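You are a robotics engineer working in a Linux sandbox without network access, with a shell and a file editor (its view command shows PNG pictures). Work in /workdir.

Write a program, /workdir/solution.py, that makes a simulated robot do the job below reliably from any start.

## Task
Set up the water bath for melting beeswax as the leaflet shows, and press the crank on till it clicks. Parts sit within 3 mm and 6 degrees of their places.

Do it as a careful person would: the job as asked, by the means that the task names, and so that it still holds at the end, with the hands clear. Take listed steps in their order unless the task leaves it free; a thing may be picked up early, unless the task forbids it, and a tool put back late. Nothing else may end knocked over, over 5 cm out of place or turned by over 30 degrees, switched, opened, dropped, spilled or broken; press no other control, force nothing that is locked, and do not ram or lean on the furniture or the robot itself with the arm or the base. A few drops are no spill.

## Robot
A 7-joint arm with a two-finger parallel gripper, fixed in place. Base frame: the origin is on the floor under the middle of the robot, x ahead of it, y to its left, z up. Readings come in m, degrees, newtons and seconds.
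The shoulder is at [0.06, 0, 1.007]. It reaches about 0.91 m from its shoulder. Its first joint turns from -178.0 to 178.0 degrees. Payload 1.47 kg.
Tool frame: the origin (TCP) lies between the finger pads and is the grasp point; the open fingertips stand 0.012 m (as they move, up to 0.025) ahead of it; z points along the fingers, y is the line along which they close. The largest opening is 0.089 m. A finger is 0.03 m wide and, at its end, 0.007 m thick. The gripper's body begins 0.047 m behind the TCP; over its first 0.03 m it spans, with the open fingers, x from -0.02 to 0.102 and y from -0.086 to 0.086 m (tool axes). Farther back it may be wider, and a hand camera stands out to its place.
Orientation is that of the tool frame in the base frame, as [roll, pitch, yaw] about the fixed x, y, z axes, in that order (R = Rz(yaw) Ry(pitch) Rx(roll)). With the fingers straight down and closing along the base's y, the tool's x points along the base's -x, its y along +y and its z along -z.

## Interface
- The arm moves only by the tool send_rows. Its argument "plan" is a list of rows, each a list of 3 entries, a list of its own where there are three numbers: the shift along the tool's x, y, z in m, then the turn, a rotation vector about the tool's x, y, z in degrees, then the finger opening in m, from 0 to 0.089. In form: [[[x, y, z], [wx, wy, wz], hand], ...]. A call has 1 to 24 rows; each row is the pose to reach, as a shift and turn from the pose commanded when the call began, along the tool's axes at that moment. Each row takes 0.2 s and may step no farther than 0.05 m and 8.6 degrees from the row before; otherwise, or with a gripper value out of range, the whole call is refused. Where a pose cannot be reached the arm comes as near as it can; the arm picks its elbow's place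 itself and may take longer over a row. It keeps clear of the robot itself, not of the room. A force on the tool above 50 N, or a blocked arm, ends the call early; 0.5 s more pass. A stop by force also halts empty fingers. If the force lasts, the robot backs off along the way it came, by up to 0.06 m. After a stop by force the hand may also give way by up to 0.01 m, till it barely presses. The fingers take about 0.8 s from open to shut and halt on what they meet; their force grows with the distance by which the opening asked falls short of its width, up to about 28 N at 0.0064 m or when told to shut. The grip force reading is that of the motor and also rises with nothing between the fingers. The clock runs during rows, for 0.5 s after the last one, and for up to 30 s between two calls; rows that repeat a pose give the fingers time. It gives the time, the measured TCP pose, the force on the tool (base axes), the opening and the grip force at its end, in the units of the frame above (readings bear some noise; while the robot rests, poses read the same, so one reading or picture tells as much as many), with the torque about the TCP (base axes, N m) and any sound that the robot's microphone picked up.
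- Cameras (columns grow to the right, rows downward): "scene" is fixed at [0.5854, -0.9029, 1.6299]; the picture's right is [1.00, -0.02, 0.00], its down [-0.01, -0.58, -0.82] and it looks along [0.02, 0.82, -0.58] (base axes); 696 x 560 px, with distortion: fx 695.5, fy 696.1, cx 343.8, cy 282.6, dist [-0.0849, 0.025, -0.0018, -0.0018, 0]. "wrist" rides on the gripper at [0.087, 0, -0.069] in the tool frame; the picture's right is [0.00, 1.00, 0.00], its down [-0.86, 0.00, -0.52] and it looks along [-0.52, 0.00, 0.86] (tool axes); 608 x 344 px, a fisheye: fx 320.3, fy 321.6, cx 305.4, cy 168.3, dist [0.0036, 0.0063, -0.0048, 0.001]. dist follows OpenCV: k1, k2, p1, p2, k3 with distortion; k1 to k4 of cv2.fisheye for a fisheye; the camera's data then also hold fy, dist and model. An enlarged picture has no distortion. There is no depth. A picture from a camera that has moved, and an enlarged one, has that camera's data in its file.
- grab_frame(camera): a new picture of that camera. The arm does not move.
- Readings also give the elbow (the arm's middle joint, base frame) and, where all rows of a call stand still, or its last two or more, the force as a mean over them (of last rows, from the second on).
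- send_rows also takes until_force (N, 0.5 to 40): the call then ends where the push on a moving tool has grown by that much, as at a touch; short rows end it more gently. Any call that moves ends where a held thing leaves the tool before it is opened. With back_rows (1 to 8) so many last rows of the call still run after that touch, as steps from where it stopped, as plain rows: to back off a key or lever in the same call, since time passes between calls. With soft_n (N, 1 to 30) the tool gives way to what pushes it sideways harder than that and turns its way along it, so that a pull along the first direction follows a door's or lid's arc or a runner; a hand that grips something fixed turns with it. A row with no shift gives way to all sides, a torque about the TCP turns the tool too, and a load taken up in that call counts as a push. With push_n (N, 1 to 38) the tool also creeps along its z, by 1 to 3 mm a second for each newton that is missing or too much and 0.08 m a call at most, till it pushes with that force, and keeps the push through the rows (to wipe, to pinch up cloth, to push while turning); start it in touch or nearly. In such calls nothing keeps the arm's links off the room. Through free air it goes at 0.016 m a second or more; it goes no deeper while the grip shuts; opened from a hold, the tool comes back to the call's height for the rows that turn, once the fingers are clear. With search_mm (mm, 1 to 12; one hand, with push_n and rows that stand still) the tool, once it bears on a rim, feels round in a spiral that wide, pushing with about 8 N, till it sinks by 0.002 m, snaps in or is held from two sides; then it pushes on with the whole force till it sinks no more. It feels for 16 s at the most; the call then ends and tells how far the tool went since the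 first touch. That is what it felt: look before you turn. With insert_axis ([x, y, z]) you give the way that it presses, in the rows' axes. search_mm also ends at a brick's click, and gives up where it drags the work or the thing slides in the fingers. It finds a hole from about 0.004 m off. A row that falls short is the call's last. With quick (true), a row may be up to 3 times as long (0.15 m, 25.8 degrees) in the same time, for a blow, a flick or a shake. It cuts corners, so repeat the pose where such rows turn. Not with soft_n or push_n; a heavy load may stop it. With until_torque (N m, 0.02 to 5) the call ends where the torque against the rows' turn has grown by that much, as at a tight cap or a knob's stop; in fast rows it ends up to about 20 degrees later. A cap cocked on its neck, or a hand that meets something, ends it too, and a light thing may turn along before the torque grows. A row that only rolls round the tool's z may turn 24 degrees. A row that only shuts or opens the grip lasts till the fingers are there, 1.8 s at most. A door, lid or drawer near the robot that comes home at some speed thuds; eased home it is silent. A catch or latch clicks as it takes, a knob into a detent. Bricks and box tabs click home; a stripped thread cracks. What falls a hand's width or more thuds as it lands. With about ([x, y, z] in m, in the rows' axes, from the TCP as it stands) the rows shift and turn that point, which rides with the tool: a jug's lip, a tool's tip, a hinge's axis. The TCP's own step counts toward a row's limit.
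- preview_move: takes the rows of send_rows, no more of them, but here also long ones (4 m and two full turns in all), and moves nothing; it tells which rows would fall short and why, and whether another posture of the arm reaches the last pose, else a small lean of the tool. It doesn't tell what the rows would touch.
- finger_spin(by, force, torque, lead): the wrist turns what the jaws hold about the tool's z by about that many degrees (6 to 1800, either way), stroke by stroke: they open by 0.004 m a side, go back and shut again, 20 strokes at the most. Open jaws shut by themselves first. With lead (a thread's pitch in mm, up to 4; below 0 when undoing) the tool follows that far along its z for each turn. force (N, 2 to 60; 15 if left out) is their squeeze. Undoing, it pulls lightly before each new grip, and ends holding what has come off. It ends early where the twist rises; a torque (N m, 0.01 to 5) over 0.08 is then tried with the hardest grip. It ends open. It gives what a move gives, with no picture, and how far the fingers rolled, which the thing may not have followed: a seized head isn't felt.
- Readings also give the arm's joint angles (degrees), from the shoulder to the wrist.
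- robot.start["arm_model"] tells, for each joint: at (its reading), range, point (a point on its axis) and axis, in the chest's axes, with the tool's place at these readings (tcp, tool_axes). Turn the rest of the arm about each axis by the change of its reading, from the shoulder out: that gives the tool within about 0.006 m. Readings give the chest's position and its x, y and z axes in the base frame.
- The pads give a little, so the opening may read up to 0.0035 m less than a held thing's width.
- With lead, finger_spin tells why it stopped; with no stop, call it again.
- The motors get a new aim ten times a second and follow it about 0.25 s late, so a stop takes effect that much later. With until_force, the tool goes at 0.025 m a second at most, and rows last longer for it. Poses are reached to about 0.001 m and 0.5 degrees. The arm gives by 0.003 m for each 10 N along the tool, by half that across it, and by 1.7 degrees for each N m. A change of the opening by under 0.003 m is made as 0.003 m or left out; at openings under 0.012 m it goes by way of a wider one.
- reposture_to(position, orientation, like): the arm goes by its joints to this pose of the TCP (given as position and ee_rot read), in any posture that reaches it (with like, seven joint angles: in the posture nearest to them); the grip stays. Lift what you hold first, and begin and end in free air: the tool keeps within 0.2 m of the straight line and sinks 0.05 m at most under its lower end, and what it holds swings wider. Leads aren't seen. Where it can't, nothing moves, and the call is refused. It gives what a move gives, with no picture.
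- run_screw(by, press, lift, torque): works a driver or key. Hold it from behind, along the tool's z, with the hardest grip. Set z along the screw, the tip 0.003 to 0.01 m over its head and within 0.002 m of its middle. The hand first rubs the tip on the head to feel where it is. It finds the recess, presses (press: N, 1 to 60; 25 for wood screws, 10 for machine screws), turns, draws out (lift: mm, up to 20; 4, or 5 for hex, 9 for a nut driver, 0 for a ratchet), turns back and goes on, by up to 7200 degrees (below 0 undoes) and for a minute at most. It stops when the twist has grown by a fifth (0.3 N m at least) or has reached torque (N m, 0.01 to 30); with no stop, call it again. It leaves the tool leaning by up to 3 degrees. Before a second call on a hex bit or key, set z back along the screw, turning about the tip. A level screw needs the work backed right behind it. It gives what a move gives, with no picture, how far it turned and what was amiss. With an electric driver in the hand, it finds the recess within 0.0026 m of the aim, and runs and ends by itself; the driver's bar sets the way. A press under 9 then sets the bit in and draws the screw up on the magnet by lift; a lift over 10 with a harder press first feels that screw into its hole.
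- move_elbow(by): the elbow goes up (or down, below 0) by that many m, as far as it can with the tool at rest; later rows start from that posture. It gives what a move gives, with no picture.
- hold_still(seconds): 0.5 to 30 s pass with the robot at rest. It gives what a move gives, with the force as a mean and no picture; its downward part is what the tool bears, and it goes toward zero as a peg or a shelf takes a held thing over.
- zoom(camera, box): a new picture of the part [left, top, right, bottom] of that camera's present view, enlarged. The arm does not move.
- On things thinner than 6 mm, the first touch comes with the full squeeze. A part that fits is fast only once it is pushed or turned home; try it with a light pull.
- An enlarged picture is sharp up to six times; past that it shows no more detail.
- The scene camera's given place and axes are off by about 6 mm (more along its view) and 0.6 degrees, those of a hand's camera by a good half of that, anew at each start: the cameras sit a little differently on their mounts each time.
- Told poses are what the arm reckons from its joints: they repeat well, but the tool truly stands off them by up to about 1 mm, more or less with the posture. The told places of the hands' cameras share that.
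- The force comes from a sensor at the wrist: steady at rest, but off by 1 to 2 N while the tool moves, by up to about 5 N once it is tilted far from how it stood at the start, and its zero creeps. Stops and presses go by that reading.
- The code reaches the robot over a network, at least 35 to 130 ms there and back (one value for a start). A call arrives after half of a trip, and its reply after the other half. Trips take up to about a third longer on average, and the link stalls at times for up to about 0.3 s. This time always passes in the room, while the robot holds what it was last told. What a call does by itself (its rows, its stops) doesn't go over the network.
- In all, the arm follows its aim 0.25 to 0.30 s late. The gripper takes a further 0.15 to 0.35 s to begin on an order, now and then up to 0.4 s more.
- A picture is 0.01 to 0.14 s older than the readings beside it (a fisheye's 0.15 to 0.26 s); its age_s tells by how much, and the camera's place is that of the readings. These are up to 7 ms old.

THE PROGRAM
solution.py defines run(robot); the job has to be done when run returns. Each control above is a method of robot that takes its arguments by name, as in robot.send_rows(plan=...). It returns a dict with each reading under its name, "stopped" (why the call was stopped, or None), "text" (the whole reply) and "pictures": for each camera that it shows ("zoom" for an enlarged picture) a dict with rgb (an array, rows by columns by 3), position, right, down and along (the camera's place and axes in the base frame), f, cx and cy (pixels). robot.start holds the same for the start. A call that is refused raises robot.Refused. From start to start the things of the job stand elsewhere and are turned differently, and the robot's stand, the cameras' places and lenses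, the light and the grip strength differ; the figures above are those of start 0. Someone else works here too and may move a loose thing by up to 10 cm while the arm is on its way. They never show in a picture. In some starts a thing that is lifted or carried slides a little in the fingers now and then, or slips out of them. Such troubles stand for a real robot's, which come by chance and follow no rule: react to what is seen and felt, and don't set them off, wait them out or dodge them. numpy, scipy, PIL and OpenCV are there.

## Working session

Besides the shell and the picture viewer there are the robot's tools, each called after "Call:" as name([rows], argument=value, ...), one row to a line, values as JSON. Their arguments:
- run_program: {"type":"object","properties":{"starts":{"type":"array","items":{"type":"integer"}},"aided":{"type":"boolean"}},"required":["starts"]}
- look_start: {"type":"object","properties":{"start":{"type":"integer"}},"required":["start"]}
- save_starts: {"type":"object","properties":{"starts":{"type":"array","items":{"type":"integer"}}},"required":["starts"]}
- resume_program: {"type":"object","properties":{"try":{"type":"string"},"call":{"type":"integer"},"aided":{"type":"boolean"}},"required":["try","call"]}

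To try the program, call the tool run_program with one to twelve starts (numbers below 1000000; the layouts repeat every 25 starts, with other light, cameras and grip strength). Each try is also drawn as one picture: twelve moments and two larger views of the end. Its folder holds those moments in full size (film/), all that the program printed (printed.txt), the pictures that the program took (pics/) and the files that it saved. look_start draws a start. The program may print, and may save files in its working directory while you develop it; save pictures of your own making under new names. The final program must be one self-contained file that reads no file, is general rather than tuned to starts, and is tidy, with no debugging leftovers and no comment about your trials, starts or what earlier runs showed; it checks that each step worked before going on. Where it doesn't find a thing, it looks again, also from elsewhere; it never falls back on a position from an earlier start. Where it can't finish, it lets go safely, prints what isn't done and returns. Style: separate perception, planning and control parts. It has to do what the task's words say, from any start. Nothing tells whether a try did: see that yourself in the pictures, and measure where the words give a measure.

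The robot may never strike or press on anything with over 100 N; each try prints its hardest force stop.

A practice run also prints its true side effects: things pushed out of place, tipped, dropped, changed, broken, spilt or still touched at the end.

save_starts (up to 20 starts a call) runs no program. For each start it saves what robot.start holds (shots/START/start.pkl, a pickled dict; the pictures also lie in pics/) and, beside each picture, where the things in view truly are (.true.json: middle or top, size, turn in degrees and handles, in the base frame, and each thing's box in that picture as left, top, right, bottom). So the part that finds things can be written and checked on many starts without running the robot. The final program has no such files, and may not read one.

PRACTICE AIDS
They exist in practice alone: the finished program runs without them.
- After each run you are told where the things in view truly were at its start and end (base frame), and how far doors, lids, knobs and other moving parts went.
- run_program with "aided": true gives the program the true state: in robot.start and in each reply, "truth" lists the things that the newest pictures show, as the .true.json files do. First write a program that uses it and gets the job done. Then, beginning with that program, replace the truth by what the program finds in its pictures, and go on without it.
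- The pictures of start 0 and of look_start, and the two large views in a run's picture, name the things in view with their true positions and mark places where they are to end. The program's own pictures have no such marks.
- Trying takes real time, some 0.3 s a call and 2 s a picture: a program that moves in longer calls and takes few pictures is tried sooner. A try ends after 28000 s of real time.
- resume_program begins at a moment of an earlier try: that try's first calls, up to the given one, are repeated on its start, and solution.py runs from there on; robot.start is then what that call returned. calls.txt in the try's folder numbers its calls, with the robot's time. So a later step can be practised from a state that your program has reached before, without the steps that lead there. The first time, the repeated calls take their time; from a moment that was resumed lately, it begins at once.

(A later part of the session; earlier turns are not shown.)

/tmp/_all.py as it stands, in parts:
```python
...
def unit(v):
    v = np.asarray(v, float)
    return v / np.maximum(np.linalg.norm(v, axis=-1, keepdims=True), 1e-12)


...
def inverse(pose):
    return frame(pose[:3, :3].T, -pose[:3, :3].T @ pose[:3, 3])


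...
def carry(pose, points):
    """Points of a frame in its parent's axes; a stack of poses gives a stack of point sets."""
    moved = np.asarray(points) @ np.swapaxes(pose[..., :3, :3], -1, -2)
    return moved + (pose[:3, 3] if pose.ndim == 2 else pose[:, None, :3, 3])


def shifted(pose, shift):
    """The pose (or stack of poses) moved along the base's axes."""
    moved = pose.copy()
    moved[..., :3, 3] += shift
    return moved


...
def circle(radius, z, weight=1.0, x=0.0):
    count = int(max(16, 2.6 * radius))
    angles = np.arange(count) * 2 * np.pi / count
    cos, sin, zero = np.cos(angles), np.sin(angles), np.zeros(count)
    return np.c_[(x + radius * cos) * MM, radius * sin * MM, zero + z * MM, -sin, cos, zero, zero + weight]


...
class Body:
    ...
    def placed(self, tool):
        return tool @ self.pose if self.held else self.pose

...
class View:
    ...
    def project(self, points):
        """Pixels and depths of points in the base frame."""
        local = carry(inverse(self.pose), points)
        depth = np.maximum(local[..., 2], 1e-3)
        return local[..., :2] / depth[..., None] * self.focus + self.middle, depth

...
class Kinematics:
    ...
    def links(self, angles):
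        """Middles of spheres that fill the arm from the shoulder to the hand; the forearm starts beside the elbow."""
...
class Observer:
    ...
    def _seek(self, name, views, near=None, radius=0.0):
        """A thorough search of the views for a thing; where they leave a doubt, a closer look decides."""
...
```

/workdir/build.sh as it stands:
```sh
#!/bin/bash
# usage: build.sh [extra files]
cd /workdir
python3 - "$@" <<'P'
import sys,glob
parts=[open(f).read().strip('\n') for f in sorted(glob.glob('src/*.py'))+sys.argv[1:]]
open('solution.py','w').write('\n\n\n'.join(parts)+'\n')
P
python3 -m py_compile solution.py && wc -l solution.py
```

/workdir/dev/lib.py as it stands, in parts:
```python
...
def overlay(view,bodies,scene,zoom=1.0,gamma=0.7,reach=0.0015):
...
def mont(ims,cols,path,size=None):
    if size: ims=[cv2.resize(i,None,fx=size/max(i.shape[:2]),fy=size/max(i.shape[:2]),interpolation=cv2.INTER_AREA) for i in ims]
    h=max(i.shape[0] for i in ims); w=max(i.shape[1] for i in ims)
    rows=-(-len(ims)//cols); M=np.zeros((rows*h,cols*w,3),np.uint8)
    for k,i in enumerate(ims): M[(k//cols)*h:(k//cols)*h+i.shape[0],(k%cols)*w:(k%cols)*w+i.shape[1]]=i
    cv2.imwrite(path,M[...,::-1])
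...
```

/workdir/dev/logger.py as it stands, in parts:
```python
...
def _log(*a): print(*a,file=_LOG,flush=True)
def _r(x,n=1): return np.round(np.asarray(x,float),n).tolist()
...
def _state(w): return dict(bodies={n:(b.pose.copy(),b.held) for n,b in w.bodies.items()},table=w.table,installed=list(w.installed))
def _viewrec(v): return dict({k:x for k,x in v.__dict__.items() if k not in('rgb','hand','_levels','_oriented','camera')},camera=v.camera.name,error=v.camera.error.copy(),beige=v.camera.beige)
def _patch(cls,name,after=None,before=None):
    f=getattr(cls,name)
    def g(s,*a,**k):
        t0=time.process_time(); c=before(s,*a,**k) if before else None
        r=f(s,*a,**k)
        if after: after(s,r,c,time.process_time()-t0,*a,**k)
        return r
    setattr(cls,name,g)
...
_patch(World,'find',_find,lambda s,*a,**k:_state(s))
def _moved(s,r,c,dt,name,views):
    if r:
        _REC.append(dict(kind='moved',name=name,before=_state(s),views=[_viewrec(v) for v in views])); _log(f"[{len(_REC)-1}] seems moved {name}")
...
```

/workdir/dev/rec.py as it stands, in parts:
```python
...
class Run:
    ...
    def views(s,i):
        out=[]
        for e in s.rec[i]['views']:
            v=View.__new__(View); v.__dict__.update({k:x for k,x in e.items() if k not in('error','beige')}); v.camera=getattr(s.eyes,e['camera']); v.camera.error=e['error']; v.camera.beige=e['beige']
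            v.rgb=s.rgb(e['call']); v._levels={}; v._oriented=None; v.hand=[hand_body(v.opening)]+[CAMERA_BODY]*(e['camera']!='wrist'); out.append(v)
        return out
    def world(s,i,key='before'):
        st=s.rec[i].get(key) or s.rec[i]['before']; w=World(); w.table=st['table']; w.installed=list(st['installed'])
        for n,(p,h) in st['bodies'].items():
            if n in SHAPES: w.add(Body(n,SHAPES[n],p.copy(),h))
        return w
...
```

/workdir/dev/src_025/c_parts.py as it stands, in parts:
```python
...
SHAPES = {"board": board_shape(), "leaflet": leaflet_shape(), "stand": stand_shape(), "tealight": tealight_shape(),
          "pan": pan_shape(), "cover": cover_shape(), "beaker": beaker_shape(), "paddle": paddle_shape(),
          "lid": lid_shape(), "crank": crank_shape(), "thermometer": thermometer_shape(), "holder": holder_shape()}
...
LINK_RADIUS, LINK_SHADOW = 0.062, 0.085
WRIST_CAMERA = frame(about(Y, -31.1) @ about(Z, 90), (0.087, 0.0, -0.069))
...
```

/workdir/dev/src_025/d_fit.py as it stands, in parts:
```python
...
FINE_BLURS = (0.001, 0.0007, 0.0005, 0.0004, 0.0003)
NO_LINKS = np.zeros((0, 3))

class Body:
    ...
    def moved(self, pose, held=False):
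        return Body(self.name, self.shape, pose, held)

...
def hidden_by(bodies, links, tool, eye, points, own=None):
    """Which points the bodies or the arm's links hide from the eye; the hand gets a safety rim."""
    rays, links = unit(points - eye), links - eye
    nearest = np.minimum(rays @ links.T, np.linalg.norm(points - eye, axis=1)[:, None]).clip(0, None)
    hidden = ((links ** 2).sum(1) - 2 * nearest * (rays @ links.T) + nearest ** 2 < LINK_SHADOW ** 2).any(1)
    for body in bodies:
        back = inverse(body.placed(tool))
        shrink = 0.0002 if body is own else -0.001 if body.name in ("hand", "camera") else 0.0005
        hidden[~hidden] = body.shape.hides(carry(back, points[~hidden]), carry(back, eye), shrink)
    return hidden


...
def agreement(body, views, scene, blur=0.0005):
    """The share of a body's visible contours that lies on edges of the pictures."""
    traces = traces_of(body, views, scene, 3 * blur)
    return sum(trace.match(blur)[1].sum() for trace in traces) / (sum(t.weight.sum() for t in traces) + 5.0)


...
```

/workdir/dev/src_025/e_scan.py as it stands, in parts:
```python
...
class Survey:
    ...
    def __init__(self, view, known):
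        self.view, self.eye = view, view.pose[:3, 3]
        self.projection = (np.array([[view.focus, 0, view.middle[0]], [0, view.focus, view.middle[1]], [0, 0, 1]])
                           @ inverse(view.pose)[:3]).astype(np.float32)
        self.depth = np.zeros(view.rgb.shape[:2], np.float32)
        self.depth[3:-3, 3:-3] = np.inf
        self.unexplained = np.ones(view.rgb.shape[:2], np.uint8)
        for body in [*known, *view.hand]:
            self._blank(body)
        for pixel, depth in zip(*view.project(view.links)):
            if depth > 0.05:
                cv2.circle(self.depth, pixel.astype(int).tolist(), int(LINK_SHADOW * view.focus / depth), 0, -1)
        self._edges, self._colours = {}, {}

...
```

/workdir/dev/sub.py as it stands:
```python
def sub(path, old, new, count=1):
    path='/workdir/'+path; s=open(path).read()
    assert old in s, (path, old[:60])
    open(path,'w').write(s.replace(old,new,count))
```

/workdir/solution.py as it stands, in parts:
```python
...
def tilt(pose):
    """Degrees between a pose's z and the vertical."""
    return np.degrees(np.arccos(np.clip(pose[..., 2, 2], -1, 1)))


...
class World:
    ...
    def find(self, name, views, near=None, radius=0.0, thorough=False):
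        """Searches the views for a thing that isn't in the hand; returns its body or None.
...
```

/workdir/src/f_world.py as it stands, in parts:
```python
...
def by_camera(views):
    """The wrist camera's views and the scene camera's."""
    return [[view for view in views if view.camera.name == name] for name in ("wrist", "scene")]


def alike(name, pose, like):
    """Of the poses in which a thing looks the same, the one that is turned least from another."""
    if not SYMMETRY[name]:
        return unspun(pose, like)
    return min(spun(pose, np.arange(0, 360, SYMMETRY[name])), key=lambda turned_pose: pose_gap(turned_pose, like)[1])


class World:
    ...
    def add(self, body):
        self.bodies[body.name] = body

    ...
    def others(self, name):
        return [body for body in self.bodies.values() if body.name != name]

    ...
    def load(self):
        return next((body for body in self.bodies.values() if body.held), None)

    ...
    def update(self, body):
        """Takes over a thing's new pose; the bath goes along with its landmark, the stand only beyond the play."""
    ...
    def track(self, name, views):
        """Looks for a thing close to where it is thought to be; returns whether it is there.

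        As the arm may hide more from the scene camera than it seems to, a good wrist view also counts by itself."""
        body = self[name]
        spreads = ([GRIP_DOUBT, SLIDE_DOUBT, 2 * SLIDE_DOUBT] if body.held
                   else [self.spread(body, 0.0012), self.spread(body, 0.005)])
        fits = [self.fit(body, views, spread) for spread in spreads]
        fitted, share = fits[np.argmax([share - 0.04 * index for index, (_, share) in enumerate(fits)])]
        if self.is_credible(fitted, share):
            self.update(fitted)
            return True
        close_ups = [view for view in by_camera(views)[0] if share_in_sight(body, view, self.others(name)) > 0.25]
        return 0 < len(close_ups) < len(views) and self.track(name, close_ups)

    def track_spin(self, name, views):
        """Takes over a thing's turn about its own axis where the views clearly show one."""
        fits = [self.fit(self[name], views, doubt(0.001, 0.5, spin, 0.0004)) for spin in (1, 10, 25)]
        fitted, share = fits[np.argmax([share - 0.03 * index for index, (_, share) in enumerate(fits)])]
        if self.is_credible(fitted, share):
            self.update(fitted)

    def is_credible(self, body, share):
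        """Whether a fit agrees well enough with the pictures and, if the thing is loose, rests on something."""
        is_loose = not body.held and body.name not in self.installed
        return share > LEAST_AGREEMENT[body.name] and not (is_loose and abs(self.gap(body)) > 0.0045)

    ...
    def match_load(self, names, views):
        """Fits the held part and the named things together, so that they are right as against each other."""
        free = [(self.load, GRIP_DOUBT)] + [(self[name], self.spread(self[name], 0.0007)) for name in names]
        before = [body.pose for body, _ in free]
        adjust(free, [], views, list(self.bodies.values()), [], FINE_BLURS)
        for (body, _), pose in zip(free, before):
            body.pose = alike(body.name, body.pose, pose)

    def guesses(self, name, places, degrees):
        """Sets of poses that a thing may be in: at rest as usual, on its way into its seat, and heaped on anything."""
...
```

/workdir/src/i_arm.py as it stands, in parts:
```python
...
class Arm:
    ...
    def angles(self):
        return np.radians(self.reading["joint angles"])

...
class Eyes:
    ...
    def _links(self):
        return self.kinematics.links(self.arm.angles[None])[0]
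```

View /workdir/pics/a.png

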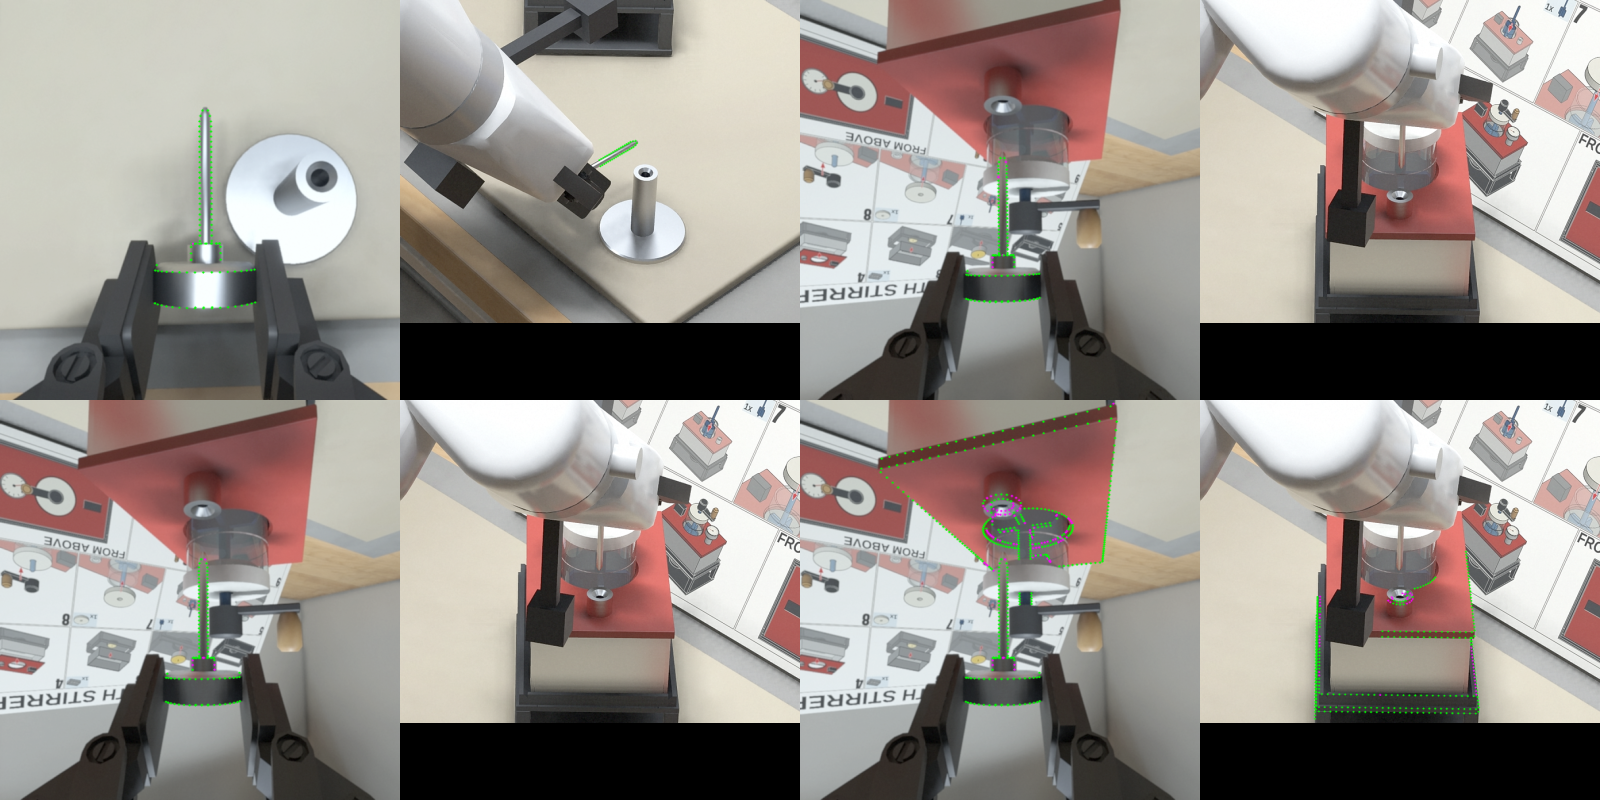

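```bash
cd /workdir && grep -n "LINK_SHADOW\|LINK_RADIUS" src/*.py | cut -c1-170; sed -n '/^def finger_shape/,$p' src/c_parts.py; python3 - <<'P'
exec(open('/workdir/dev/rec.py').read().split("if __name__")[0])
ims=[]
for d,i in [('025_start117',84),('017_start3',82),('017_start30',78),('018_start33',74),('025_start117',83),('025_start113',81)]:
    R=Run(d); v=R.views(i)[1]; w=R.world(i,'after'); im=overlay(v,[w['thermometer']],[]).copy()
    for k,(p,dp) in enumerate(zip(*v.project(v.links))):
        if k>=len(v.links)-4: cv2.circle(im,p.astype(int).tolist(),int(LINK_SHADOW*v.focus/dp),[(255,0,0),(0,0,255),(255,255,0),(0,255,255)][k%4],2)
    for b in v.hand:
        for s in b.shape.solids:
            p=v.project(carry(b.placed(v.tool),s.corners))[0]; cv2.polylines(im,[cv2.convexHull(p.astype(np.int32))],True,(255,0,255),1)
    print(carry(inverse(v.tool),v.links[-4:]))
    ims.append(im)
mont(ims,3,'/workdir/pics/a.png',500)
P
```

```text
src/c_parts.py:152:LINK_RADIUS, LINK_SHADOW = 0.062, 0.085
src/d_fit.py:131:    hidden = ((links ** 2).sum(1) - 2 * nearest * (rays @ links.T) + nearest ** 2 < LINK_SHADOW ** 2).any(1)
src/e_scan.py:32:                cv2.circle(self.depth, pixel.astype(int).tolist(), int(LINK_SHADOW * view.focus / depth), 0, -1)
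src/g_plan.py:117:        return reached & (room.reshape(len(tools), -1).min(1) > LINK_RADIUS + 0.01)
def finger_shape(opening):
    half, tip = opening / 2 / MM, fingertip(opening) / MM
    solids = []
    for side in (1, -1):
        outline = [(x, side * (half + y), tip + z) for y in (0.2, 7)
                   for x, z in ((16, -39), (16, -3), (13, 0), (-13, 0), (-16, -3), (-16, -39))]
        solids += [hull(outline), block((-10, 10), (side * (half + 7), side * (half + 14)), (tip - 45, tip - 16))]
    return Shape(solids)


CAMERA_SHAPE = Shape([block((66, 104), (-14, 14), (-92, -52)),
                      hull([(x, y, z + dz) for x, z in ((30, -124), (75, -92)) for y in (6, -6) for dz in (7, -7)])])


@functools.lru_cache(maxsize=None)
def palm_shape(opening):
    """The hand behind the fingers: links, body and the box on its back."""
    half, tip = opening / 2 / MM, fingertip(opening) / MM
    solids = [hull([(i * x, j * 52, z) for x, z in ((20, -47), (38, -145)) for i in (1, -1) for j in (1, -1)]),
              block((-58, -30), (-15, 15), (-125, -85)), turned([(48, -200), (48, -145)])]
    for side in (1, -1):
        inner = [(half + 4, tip - 42), (half + 12, tip - 39), (half + 18, tip - 46), (26, -80), (14, -76)]
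        outer = [(half + 12, tip - 42), (half + 32, tip - 57), (min(half + 53, 87), tip - 72),
                 (min(half + 53, 87), -86), (45, -95), (half + 8, tip - 52)]
        for outline, width in ((inner, 16), (outer, 10)):
            solids.append(hull([(x, side * y, z) for y, z in outline for x in (width, -width)]))
    return Shape(solids)


@functools.lru_cache(maxsize=None)
def hand_shape(opening):
    """The whole hand, with those edges of the fingers that the wrist camera sees against the background."""
    half, tip = opening / 2 / MM, fingertip(opening) / MM
    edges = []
    for side in (1, -1):
        pad = side * (half + 0.2)
        edges += [line((-14.5, pad, tip - 33), (-14.5, pad, tip - 5), 1.0, 1.0),
                  line((-11, pad, tip - 0.85), (9, pad, tip - 0.85), 1.0, 1.0),
                  line((14.5, side * (half + 2.5), tip - 0.5), (14.5, side * (half + 6), tip - 0.5), 1.0, 0.3),
                  line((16, side * (half + 7.05), tip - 14), (16, side * (half + 7.05), tip - 4), 1.0, 0.7)]
    return Shape(finger_shape(opening).solids + palm_shape(opening).solids, edges)


[[-0.0259  0.0716 -0.2467]
 [ 0.0007  0.0004 -0.25  ]
 [ 0.0006  0.0003 -0.1999]
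 [ 0.0005  0.0002 -0.1498]]
[[-0.047   0.0599 -0.247 ]
 [ 0.      0.0003 -0.2502]
 [ 0.      0.0003 -0.2001]
 [ 0.0001  0.0003 -0.15  ]]
[[-0.0452  0.0609 -0.2464]
 [-0.0005 -0.0004 -0.2494]
 [-0.0004 -0.0004 -0.1993]
 [-0.0004 -0.0003 -0.1492]]
[[-0.026   0.0715 -0.2471]
 [-0.0005 -0.0001 -0.2502]
 [-0.0004 -0.0001 -0.2001]
 [-0.0004 -0.0001 -0.15  ]]
[[ 0.0185 -0.0742 -0.2461]
 [ 0.0002 -0.0003 -0.2492]
 [ 0.0002 -0.0004 -0.1991]
 [ 0.0002 -0.0005 -0.149 ]]
[[-0.035  -0.067  -0.2465]
 [ 0.0001  0.0005 -0.2497]
 [ 0.      0.0005 -0.1996]
 [-0.0001  0.0005 -0.1495]]
```

View /workdir/pics/a.png

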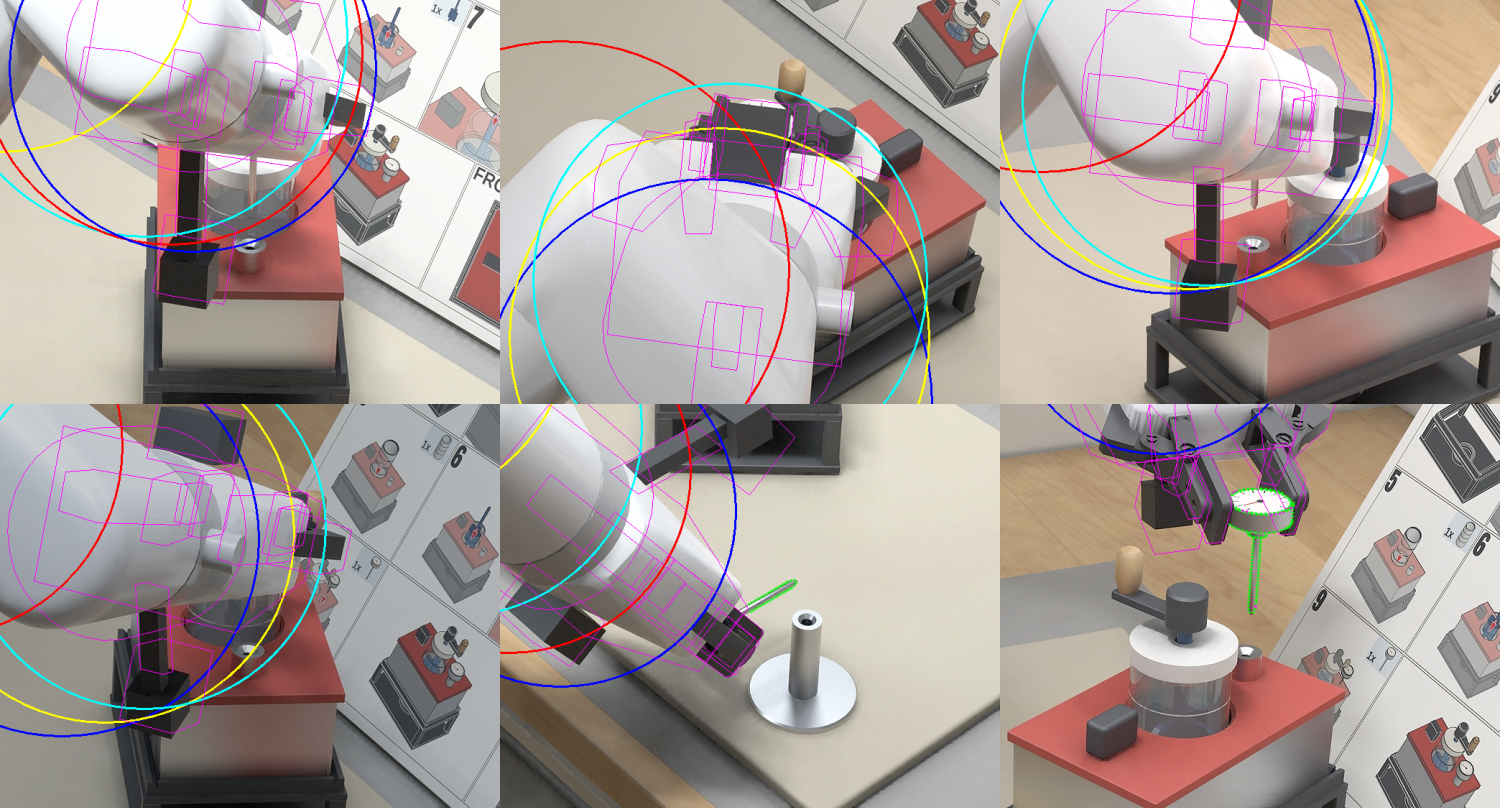

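```bash
cd /workdir && sed -n 145,160p src/c_parts.py; python3 - <<'P'
exec(open('dev/sub.py').read())
sub('src/d_fit.py','NO_LINKS = np.zeros((0, 3))','NO_LINKS = np.zeros((0, 4))')
sub('src/d_fit.py','''    """Which points the bodies or the arm's links hide from the eye; the hand gets a safety rim."""
    rays, links = unit(points - eye), links - eye
    nearest = np.minimum(rays @ links.T, np.linalg.norm(points - eye, axis=1)[:, None]).clip(0, None)
    hidden = ((links ** 2).sum(1) - 2 * nearest * (rays @ links.T) + nearest ** 2 < LINK_SHADOW ** 2).any(1)
''','''    """Which points the bodies or the arm's links (spheres) hide from the eye; the hand gets a safety rim."""
    rays, middles, radii = unit(points - eye), links[:, :3] - eye, links[:, 3]
    nearest = np.minimum(rays @ middles.T, np.linalg.norm(points - eye, axis=1)[:, None]).clip(0, None)
    hidden = ((middles ** 2).sum(1) - 2 * nearest * (rays @ middles.T) + nearest ** 2 < radii ** 2).any(1)
''')
sub('src/e_scan.py','''        for pixel, depth in zip(*view.project(view.links)):
            if depth > 0.05:
                cv2.circle(self.depth, pixel.astype(int).tolist(), int(LINK_SHADOW * view.focus / depth), 0, -1)
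''','''        for pixel, depth, radius in zip(*view.project(view.links[:, :3]), view.links[:, 3]):
            if depth > 0.05:
                cv2.circle(self.depth, pixel.astype(int).tolist(), int(radius * view.focus / depth), 0, -1)
''')
sub('src/i_arm.py','''        return self.kinematics.links(self.arm.angles[None])[0]''','''        """Middles and radii of spheres that hold all of the arm; the last three lie in the slim wrist."""
        middles = self.kinematics.links(self.arm.angles[None])[0]
        return np.c_[middles, [LINK_SHADOW] * (len(middles) - 3) + [LINK_RADIUS] * 3]''')
sub('src/f_world.py','''        if self.is_credible(fitted, share):
            self.update(fitted)
            return True
        close_ups''','''        if self.is_credible(fitted, share):
            self.update(self.steadied(fitted, body.pose, views) if body.held else fitted)
            return True
        close_ups''')
sub('src/f_world.py','''    def track_spin(self''','''    def steadied(self, load, before, views):
        """A held part's fit without its shift along the wrist camera's line of sight, which one view tells poorly.

        The shift stays if the scene camera bears it out, or if the part has plainly slid."""
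        centre = carry(before, load.shape.centre)
        sight, shift = unit(centre - WRIST_CAMERA[:3, 3]), load.centre - centre
        has_slid = np.linalg.norm(np.cross(shift, sight)) > 0.0015
        if has_slid or agreement(load, by_camera(views)[1], self.others(load.name)) > 0.35:
            return load
        return load.moved(shifted(load.pose, -(shift @ sight) * sight), held=True)

    def track_spin(self''')
sub('src/f_world.py','''            body.pose = alike(body.name, body.pose, pose)
''','''            body.pose = alike(body.name, body.pose, pose)
        self.add(self.steadied(self.load, before[0], views))
''')
sub('dev/rec.py','''            v.rgb=s.rgb''','''            if v.links.shape[1]==3: v.links=np.c_[v.links,([LINK_SHADOW]*(len(v.links)-3)+[LINK_RADIUS]*3)[:len(v.links)]]
            v.rgb=s.rgb''')
P
grep -n "world.load\|load = " src/k_job.py | head -40
cat > dev/t28.py <<'P'
import sys
ARGS=sys.argv[1:]
exec(open('/workdir/dev/rec.py').read().split("if __name__")[0])
for f in sorted(sum([glob.glob(f'/workdir/runs/{a}*/rec.pkl') for a in ARGS],[])):
    d=f.split('/')[-2]; R=Run(d)
    for i,r in enumerate(R.rec):
        if r['kind']!='track': continue
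        n=r['name']; held=r['before']['bodies'][n][1]
        if not held and n not in('cover','thermometer','crank'): continue
        w=R.world(i); vs=R.views(i); ok=w.track(n,vs); c=SHAPES[n].centre
        old=carry(r['after']['bodies'][n][0],c); new=w[n].centre; b=carry(r['before']['bodies'][n][0],c)
        if ok!=r['ok'] or np.linalg.norm(old-new)>0.0008: print(d,i,n,held,r['ok'],ok,'old',np.round((old-b)*1000,1),'new',np.round((new-b)*1000,1),[round(agreement(w[n],[v],w.others(n)),2) for v in vs],flush=True)
P
(python3 dev/t28.py 025_start11 017_start3  > /tmp/o1 & python3 dev/t28.py 025_start12 025_start10 018_start33 018_start26 >/tmp/o2; wait); cat /tmp/o1 /tmp/o2
```

```text
         "paddle": [Hold(0, 0, 86, 109, azimuth, 8, 0) for azimuth in range(0, 180, 15)],
         "lid": [Hold(0, 0, 6, 16, 90, 57, 0)],
         "crank": HUB_HOLDS + [Hold(18.25, 0, 9, 23, azimuth, 58.5, 0.8) for azimuth in (0, -6, 6)]
                  + [Hold(0, 0, 6, 18, azimuth, 22, 0.8) for azimuth in (0, -15, 15)],
         "thermometer": [Hold(0, 0, 56, 66, 90, 35, 0), Hold(0, 0, 18, 45, 90, 4, 1.0)]}

OPEN = 0.089
LINK_RADIUS, LINK_SHADOW = 0.062, 0.085
WRIST_CAMERA = frame(about(Y, -31.1) @ about(Z, 90), (0.087, 0.0, -0.069))


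def fingertip(opening):
    """How far the fingertips stand ahead of the TCP; the fingers swing on links 55 mm long."""
    return np.sqrt(0.055 ** 2 - (opening / 2 - 0.009) ** 2) - 0.03


65:        return self.grips() and self.observer.confirm(self.world.load.name)
69:        return shifted(goal @ inverse(self.world.load.pose), (depth + LIFT) * Z)
73:        load = self.world.load
82:        load = self.world.load
87:        world, name, goal = self.world, self.world.load.name, None
92:            goal = self.planner.best_goal(world.load, self.plan.width, target) if goal is None else goal
104:            distance, angle = pose_gap(shifted(goal, (target.depth + LIFT) * Z), self.arm.tool @ world.load.pose)
125:        name = self.world.load.name
136:        arm, load = self.arm, self.world.load
165:        goal = self.planner.best_goal(self.world.load, self.plan.width, target)
167:            raise Trouble(f"there is no place to put the {self.world.load.name} down")
169:        self.lower(goal @ inverse(self.world.load.pose), 0.0)
181:        load = self.world.load
189:        if self.world.load is not None:
193:        load = self.world.load
234:        if self.world.load is not None:
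336:            if self.world.load is not None:
017_start30 78 thermometer True True True old [-1.7 -0.2  1.5] new [-0.5 -0.2 -0.3] [np.float64(0.57), 0.0]
017_start35 75 thermometer True True True old [-0.6  0.1  0.6] new [0.1 0.  0.2] [np.float64(0.85), np.float64(0.59)]
025_start113 71 crank True True True old [ 0.6 -0.2 -0.9] new [-0.2 -0.2 -0.2] [np.float64(0.82), 0.0]
025_start117 87 thermometer True True True old [-1.1 -0.2  1.2] new [ 0.3 -0.2 -0.4] [np.float64(0.78), np.float64(0.51)]
025_start118 28 cover True True True old [ 0.4  0.2 -0.4] new [-0.2 -0.3  0.3] [np.float64(0.67), np.float64(0.7)]
018_start26 14 tealight True True True old [-1.7 -0.8  1.9] new [ 0.  -0.8  0. ] [np.float64(0.76), np.float64(0.45)]
018_start33 74 thermometer True True True old [-2.1  0.   1.7] new [-0.8  0.  -0.5] [np.float64(0.54), 0.0]
025_start120 71 crank True True True old [ 0.3 -0.1 -0.3] new [-1.3  0.1  1.1] [np.float64(0.79), np.float64(0.73)]
```

```bash
cd /workdir && for a in 017_start3:8[0-9] 017_start30:7[6-9] 018_start33:7[2-9] 025_start117:8[2-4]; do d=${a%%:*}; echo $d; awk '/plan thermometer/{p=1} p' runs/$d/log.txt | grep -E "^\[|lowered|TOUCH|== install" | cut -c1-175 | grep -v "track cover" | head -14; done
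```

```text
017_start3
[79] plan thermometer direct=True lean 27/68 w35 cost 3.1 grip [17.4, -0.0, 68.2] 2.4s
[80] track thermometer True d[-1.0, 0.3, -3.2] r[1.8, 2.6, -0.3] agree [0.7, 0.68] vs truth [0.4, 0.3, 0.3] tilt 91.1/90 0.2s
[81] track thermometer(held) True d[0.2, -0.5, 0.3] r[0.1, -0.1, -0.2] agree [0.79, 0.69] vs truth [0.4, 0.8, 0.3] tilt 90.8/90 0.2s
[82] track thermometer(held) True d[-1.6, -0.1, 1.5] r[0.1, -0.3, -0.2] agree [0.79, 0.0] vs truth [0.1, 2.2, 0.7] tilt 0.3/1 0.1s
[84] match thermometer d[-0.1, -0.1, 0.0] r[0.0, 0.0, -0.1] [0.79, 0.0] stand d[-0.2, 0.2, 0.0] r[0.0, -0.0, 0.1] [0.0, 0.79] cover d[0.0, 0.1, 0.0] r[0.0, -0.0, 0.2] [0.67, 0
  #333 send t474 n10 {'until_force': 3.5} [617.7, 4.5, 891.6] F [-0.1, 0.6, 1.3] w 34.8 q [-21, 37, -1, 93, 61, 88, 45] stopped in row 8: TOUCH
lowered to 0.3
[85] track thermometer True d[-0.4, -1.8, -0.7] r[0.1, 0.7, 0.0] agree [0.6, 0.58] vs truth [0.0, 0.5, 0.4] tilt 0.7/0 0.2s
== install thermometer done at call 338; misfit [1.3, 0.7] off axis [-43.5, -39.9]
[87] plan 92.0864169352584 direct=turn 92 lean 0/0 w22 cost 0.3 grip [-0.0, 0.0, 21.0] 0.2s
[88] track crank True d[0.1, 0.1, -1.1] r[-0.0, -0.0, 0.5] agree [0.81, 0.82] vs truth [-0.2, 0.1, -0.4] tilt 0.2/0 0.2s
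[89] track crank True d[0.1, -0.9, -0.3] r[-0.3, 0.0, 0.1] agree [0.88, 0.82] vs truth [-0.5, 0.6, -0.8] tilt 0.2/0 0.2s
[92] track lid True d[0.2, 2.2, -0.9] r[0.5, -0.0, 0.0] agree [0.83, 0.88, 0.72, 0.87] vs truth [0.1, 1.3, -0.2] tilt 0.5/0 0.3s
[93] track crank True d[0.1, 1.4, 0.7] r[0.1, -0.0, -0.2] agree [0.85, 0.85, 0.67, 0.84] vs truth [-0.4, 0.7, -0.8] tilt 0.1/0 0.4s
017_start30
[75] plan thermometer direct=True lean 19/60 w35 cost 2.5 grip [18.8, -0.0, 66.1] 1.5s
[76] track thermometer True d[-0.4, 0.7, 0.1] r[0.1, 0.3, -0.7] agree [0.86, 0.72] vs truth [0.8, 0.3, -0.7] tilt 73.3/74 0.2s
[77] track thermometer(held) True d[1.2, -0.3, -0.3] r[0.2, 0.5, -0.3] agree [0.77, 0.64] vs truth [-0.4, -0.2, -0.2] tilt 73.8/74 0.2s
[78] track thermometer(held) True d[-1.7, -0.2, 1.5] r[-0.0, 0.1, 0.1] agree [0.75, 0.0] vs truth [0.6, 1.4, 1.0] tilt 0.2/0 0.1s
[80] match thermometer d[-0.2, 0.0, 0.2] r[0.1, 0.0, -0.1] [0.74, 0.0] stand d[-0.2, 0.6, 0.0] r[0.0, 0.0, -0.1] [0.55, 0.78] cover d[-0.2, -0.0, 0.0] r[0.0, -0.0, 0.0] [0.69,
  #288 send t389 n10 {'until_force': 3.5} [439.4, -355.9, 890.0] F [1.1, 0.5, 1.6] w 34.3 q [-80, 42, 23, 86, 33, 90, 49] stopped in row 8: TOUCH
lowered to 0.5
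[81] track thermometer True d[-0.1, -0.5, 0.0] r[1.1, -1.0, -0.0] agree [0.83, 0.0] vs truth [0.6, 0.7, 0.8] tilt 1.3/0 0.1s
== install thermometer done at call 293; misfit [1.0, 1.3] off axis [-53.3, -17.2]
[83] plan 90.15856863597958 direct=turn 90 lean 0/0 w22 cost 0.3 grip [-0.0, 0.0, 25.0] 0.2s
[84] track crank True d[-0.2, -0.9, 0.6] r[-0.1, -0.2, 0.0] agree [0.83, 0.81] vs truth [-0.5, -0.4, 0.6] tilt 0.1/0 0.2s
[85] track crank True d[0.6, -0.2, -0.5] r[0.0, 0.1, -0.3] agree [0.88, 0.82] vs truth [0.7, -0.3, 0.1] tilt 0.1/0 0.2s
[88] track lid True d[0.8, 1.5, -0.1] r[0.6, 0.2, 0.0] agree [0.84, 0.84, 0.77, 0.86] vs truth [0.5, -0.3, 0.8] tilt 0.4/0 0.3s
[89] track crank True d[0.9, 1.6, -0.1] r[-0.3, -0.1, 0.2] agree [0.83, 0.85, 0.68, 0.85] vs truth [0.6, -0.0, 0.1] tilt 0.4/0 0.4s
018_start33
[71] plan thermometer direct=True lean 22/68 w35 cost 2.9 grip [17.4, -0.0, 68.2] 1.8s
[72] track thermometer True d[0.4, 0.6, 0.1] r[-0.3, -0.2, 0.4] agree [0.79, 0.74] vs truth [0.1, -0.2, -0.7] tilt 90.4/90 0.2s
[73] track thermometer(held) True d[0.5, -0.5, -0.1] r[0.1, 0.2, -0.2] agree [0.84, 0.74] vs truth [0.3, -0.3, -0.0] tilt 90.7/90 0.2s
[74] track thermometer(held) True d[-2.3, -0.0, 2.0] r[0.0, -0.5, -0.0] agree [0.8, 0.0] vs truth [2.0, 1.9, 1.0] tilt 0.8/1 0.2s
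[76] match thermometer d[0.0, -0.1, 0.1] r[0.0, -0.0, -0.0] [0.8, 0.0] stand d[0.2, 0.5, 0.2] r[-0.0, 0.0, -0.1] [0.61, 0.71] cover d[-0.0, -0.2, -0.1] r[0.0, 0.0, 0.0] [0.67,
[77] track thermometer(held) True d[0.4, 0.2, -0.6] r[-0.1, 0.5, 0.2] agree [0.8, 0.0] vs truth [0.7, 1.3, 0.2] tilt 0.4/0 0.2s
[79] match thermometer d[-0.1, -0.1, 0.1] r[0.0, -0.0, -0.1] [0.8, 0.0] stand d[-0.1, 0.1, -0.1] r[0.0, 0.0, -0.0] [0.64, 0.69] cover d[0.0, 0.1, 0.0] r[0.0, 0.0, 0.0] [0.66, 
  #271 send t377 n10 {'until_force': 3.5} [607.4, -438.4, 891.6] F [0.1, 0.9, 0.5] w 34.5 q [-63, 58, 13, 61, 58, 77, 63] stopped in row 8: TOUCH
lowered to 0.8
[80] track thermometer True d[-1.3, -0.3, -0.6] r[0.1, 0.5, -0.0] agree [0.72, 0.54] vs truth [0.8, 0.6, 0.2] tilt 0.5/0 0.2s
== install thermometer done at call 276; misfit [1.0, 0.5] off axis [-22.0, -52.2]
[82] plan -89.819535832915 direct=turn -90 lean 15/15 w22 cost 0.6 grip [-3.7, -1.0, 24.5] 1.5s
[83] track crank True d[-0.4, -1.1, 0.2] r[0.6, -0.0, 0.5] agree [0.89, 0.85] vs truth [-0.2, -0.2, -0.7] tilt 0.3/0 0.2s
[84] track crank True d[0.2, 0.2, -0.1] r[-0.8, -0.2, 0.0] agree [0.9, 0.8] vs truth [0.5, 0.3, -0.6] tilt 0.6/0 0.3s
025_start117
[81] plan thermometer direct=True lean 37/52 w35 cost 2.5 grip [14.9, -0.0, 72.5] 1.4s
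[82] track thermometer True d[0.6, -0.8, 0.5] r[0.3, -0.3, -0.8] agree [0.82, 0.83]  0.3s
[83] track thermometer(held) True d[0.2, 0.7, -0.0] r[-0.0, 0.8, 0.0] agree [0.83, 0.79]  0.4s
[84] track thermometer(held) True d[-2.6, -0.3, 2.6] r[0.2, -0.9, -0.2] agree [0.81, 0.0]  0.3s
[86] match thermometer d[-0.0, 0.1, 0.2] r[-0.1, 0.1, 0.1] [0.81, 0.0] stand d[-0.3, 0.2, 0.1] r[-0.0, -0.0, 0.0] [0.0, 0.64] cover d[-0.1, -0.0, -0.1] r[0.0, 0.0, 0.0] [0.64,
[87] track thermometer(held) True d[-0.9, -0.0, 0.9] r[-0.1, 0.5, 0.2] agree [0.8, 0.0]  0.3s
[89] match thermometer d[0.1, -0.0, 0.0] r[-0.0, -0.0, 0.1] [0.8, 0.0] stand d[-0.1, 0.2, 0.1] r[-0.0, -0.0, 0.0] [0.04, 0.65] cover d[-0.0, -0.0, -0.0] r[0.0, 0.0, 0.0] [0.64
  #306 send t447 n9 {'until_force': 3.5} [717.9, 86.1, 943.9] F [-0.7, 0.6, 0.0] w 34.3 q [-4, 37, -5, 80, 60, 72, 68] stopped in row 6: TOUCH
lowered to 48.8
[90] track thermometer(held) True d[0.0, 0.1, -0.1] r[-0.2, -0.1, 0.3] agree [0.81, 0.0]  0.3s
[92] match thermometer d[0.1, -0.1, -0.1] r[0.0, 0.1, -0.1] [0.81, 0.0] stand d[-0.1, -0.0, 0.0] r[0.0, -0.0, 0.0] [0.17, 0.65] cover d[-0.0, 0.1, -0.0] r[0.0, 0.0, 0.0] [0.65
  #314 send t456 n9 {'until_force': 3.5} [717.3, 85.7, 943.7] F [-1.1, 0.4, 0.1] w 34.3 q [-4, 37, -5, 81, 60, 72, 67] stopped in row 6: TOUCH
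lowered to 48.9
  #317 send t461 n9 {'until_force': 3.5} [719.8, 88.1, 940.8] F [-1.2, 1.5, 0.1] w 34.3 q [-4, 37, -4, 80, 60, 72, 67] stopped in row 6: TOUCH
```

```bash
cd /workdir && python3 - <<'P'
exec(open('dev/sub.py').read())
sub('src/f_world.py','''        has_slid = np.linalg.norm(np.cross(shift, sight)) > 0.0015
        if has_slid or agreement(load, by_camera(views)[1], self.others(load.name)) > 0.35:
            return load
        return load.moved(shifted(load.pose, -(shift @ sight) * sight), held=True)
''','''        steady = load.moved(shifted(load.pose, -(shift @ sight) * sight), held=True)
        shares = [agreement(body, by_camera(views)[1], self.others(load.name)) for body in (load, steady)]
        return load if shares[0] > shares[1] + 0.05 or np.linalg.norm(np.cross(shift, sight)) > 0.0015 else steady
''')
P
(python3 dev/t28.py 025_start11 017_start3  > /tmp/o1 & python3 dev/t28.py 025_start12 025_start10 018_start33 018_start26 >/tmp/o2; wait); cat /tmp/o1 /tmp/o2; python3 - <<'P'
exec(open('/workdir/dev/rec.py').read().split("if __name__")[0])
R=Run('025_start117'); w=R.world(84); vs=R.views(84); b=w['thermometer']
ims=[overlay(v,[b],list(w.bodies.values())) for v in vs]
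w.track('thermometer',vs); ims+=[overlay(v,[w['thermometer']],list(w.bodies.values())) for v in vs]
mont(ims,2,'/workdir/pics/a.png',600)
P
```

```text
017_start3 82 thermometer True True True old [-1.5 -0.   1.3] new [-0.4 -0.  -0.2] [np.float64(0.7), np.float64(0.49)]
017_start30 78 thermometer True True True old [-1.7 -0.2  1.5] new [-0.5 -0.2 -0.3] [np.float64(0.57), 0.0]
017_start35 75 thermometer True True True old [-0.6  0.1  0.6] new [0.1 0.  0.1] [np.float64(0.84), np.float64(0.6)]
025_start113 71 crank True True True old [ 0.6 -0.2 -0.9] new [-0.2 -0.2 -0.2] [np.float64(0.82), 0.0]
025_start115 83 thermometer True True True old [ 0.2 -0.1 -0.9] new [-0.3  0.3 -0.3] [np.float64(0.85), np.float64(0.43)]
025_start117 84 thermometer True True True old [-2.2 -0.1  2.2] new [-0.5 -0.1 -0.3] [np.float64(0.63), np.float64(0.48)]
025_start117 87 thermometer True True True old [-1.1 -0.2  1.2] new [ 0.3 -0.2 -0.4] [np.float64(0.78), np.float64(0.51)]
025_start119 41 cover True True True old [ 0.6  0.9 -0.4] new [-0.1  0.5  0.2] [np.float64(0.66), np.float64(0.75)]
018_start26 14 tealight True True True old [-1.7 -0.8  1.9] new [ 0.  -0.8  0. ] [np.float64(0.76), np.float64(0.45)]
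018_start26 22 pan True True True old [-0.4  0.4  1.8] new [0.5 0.8 0.8] [np.float64(0.51), np.float64(0.56)]
018_start26 56 lid True True True old [-0.5 -0.2  0.7] new [ 0.1 -0.2  0.1] [np.float64(0.84), np.float64(0.51)]
018_start33 74 thermometer True True True old [-2.1  0.   1.7] new [-0.8  0.  -0.5] [np.float64(0.54), 0.0]
025_start120 71 crank True True True old [ 0.3 -0.1 -0.3] new [-1.3  0.1  1.1] [np.float64(0.79), np.float64(0.73)]
025_start122 79 thermometer True True True old [-0.2  0.7  0.5] new [-0.2  0.2 -0.2] [np.float64(0.83), np.float64(0.49)]
025_start124 13 tealight True True True old [-0.4  0.1  0.9] new [0.3 0.1 0.2] [np.float64(0.83), np.float64(0.63)]
```

View /workdir/pics/a.png

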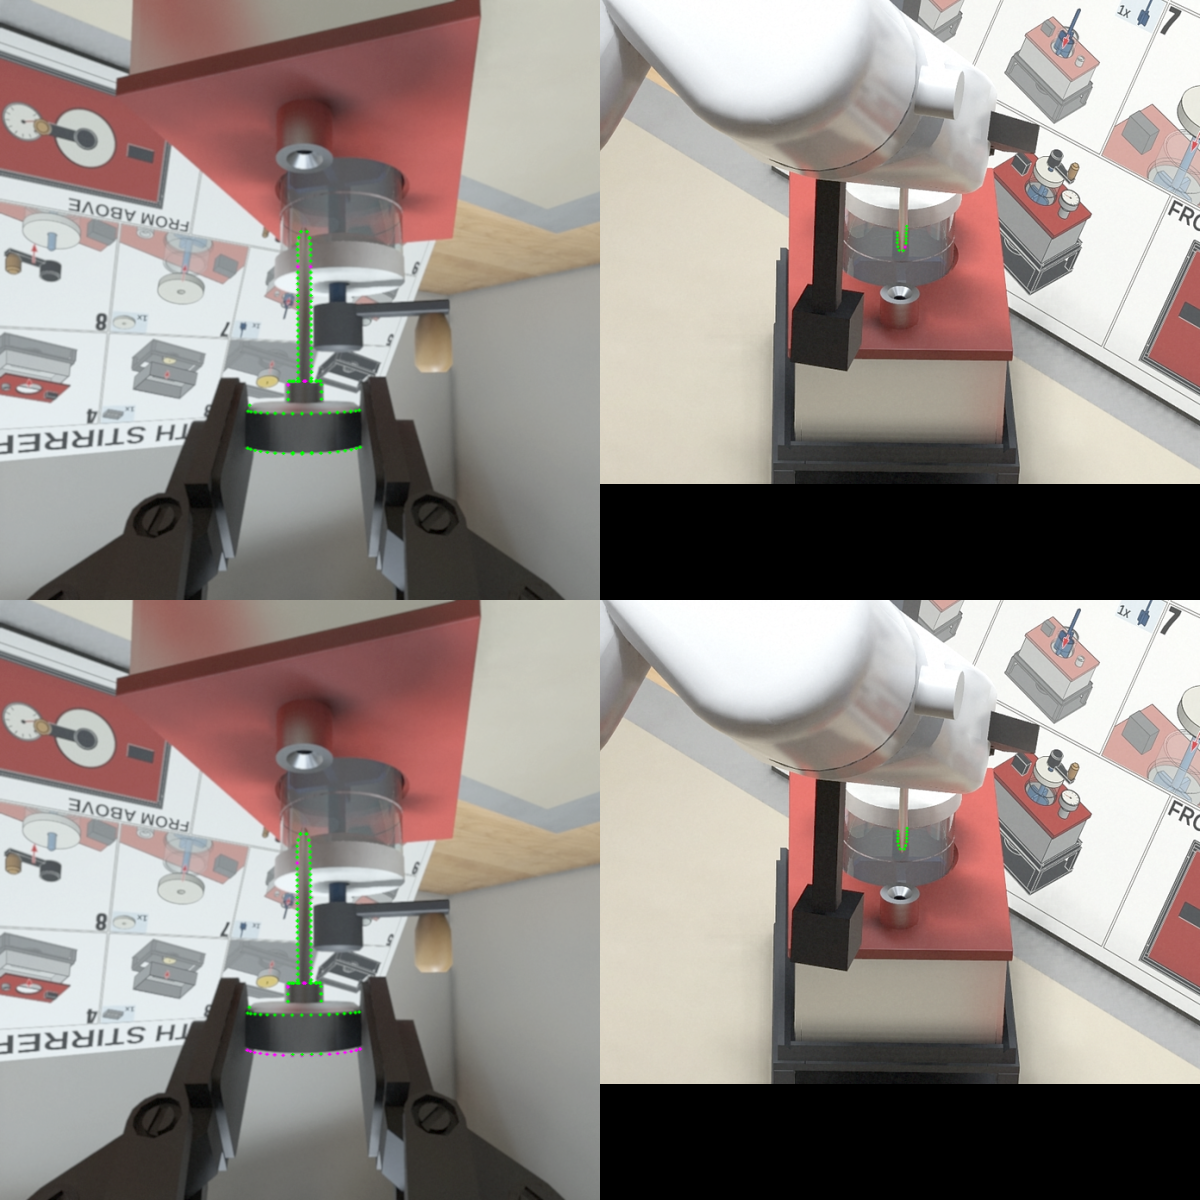

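```bash
cd /workdir && python3 - <<'P'
exec(open('dev/sub.py').read())
sub('dev/logger.py','''def _moved(''','''def _seek(s,r,c,dt,name,views,*a,**k):
    _REC.append(dict(kind='find',name=name,args=(a,dict(thorough=True)),before=c,views=[_viewrec(v) for v in views],ok=r is not None))
    _log(f"[{len(_REC)-1}] find(seek) {name}",len(views),None if r is None else (_r(r.centre*1000),_r(tilt(r.pose))),f'{dt:.1f}s')
_patch(Observer,'_seek',_seek,lambda s,*a,**k:_state(s.world))
def _moved(''')
P
awk 'length>120' src/*.py; ./build.sh dev/logger.py; python3 -m pyflakes solution.py 2>/dev/null | head; cat dev/sm
```

```text
2733 solution.py
#!/bin/bash
# summary of runs: dev/sm 014
for d in /workdir/runs/$1_start*; do echo "## $(basename $d) $(grep -h '^real' $d/log.txt)"; grep -h "Trouble\|seems moved\|Traceback\|Error\|direct=False\| False " $d/log.txt | cut -c1-110 | head -${2:-12}; grep -h "^inspect" $d/log.txt | sed 's/ {.*//' | grep -v '\[\]'; done
```

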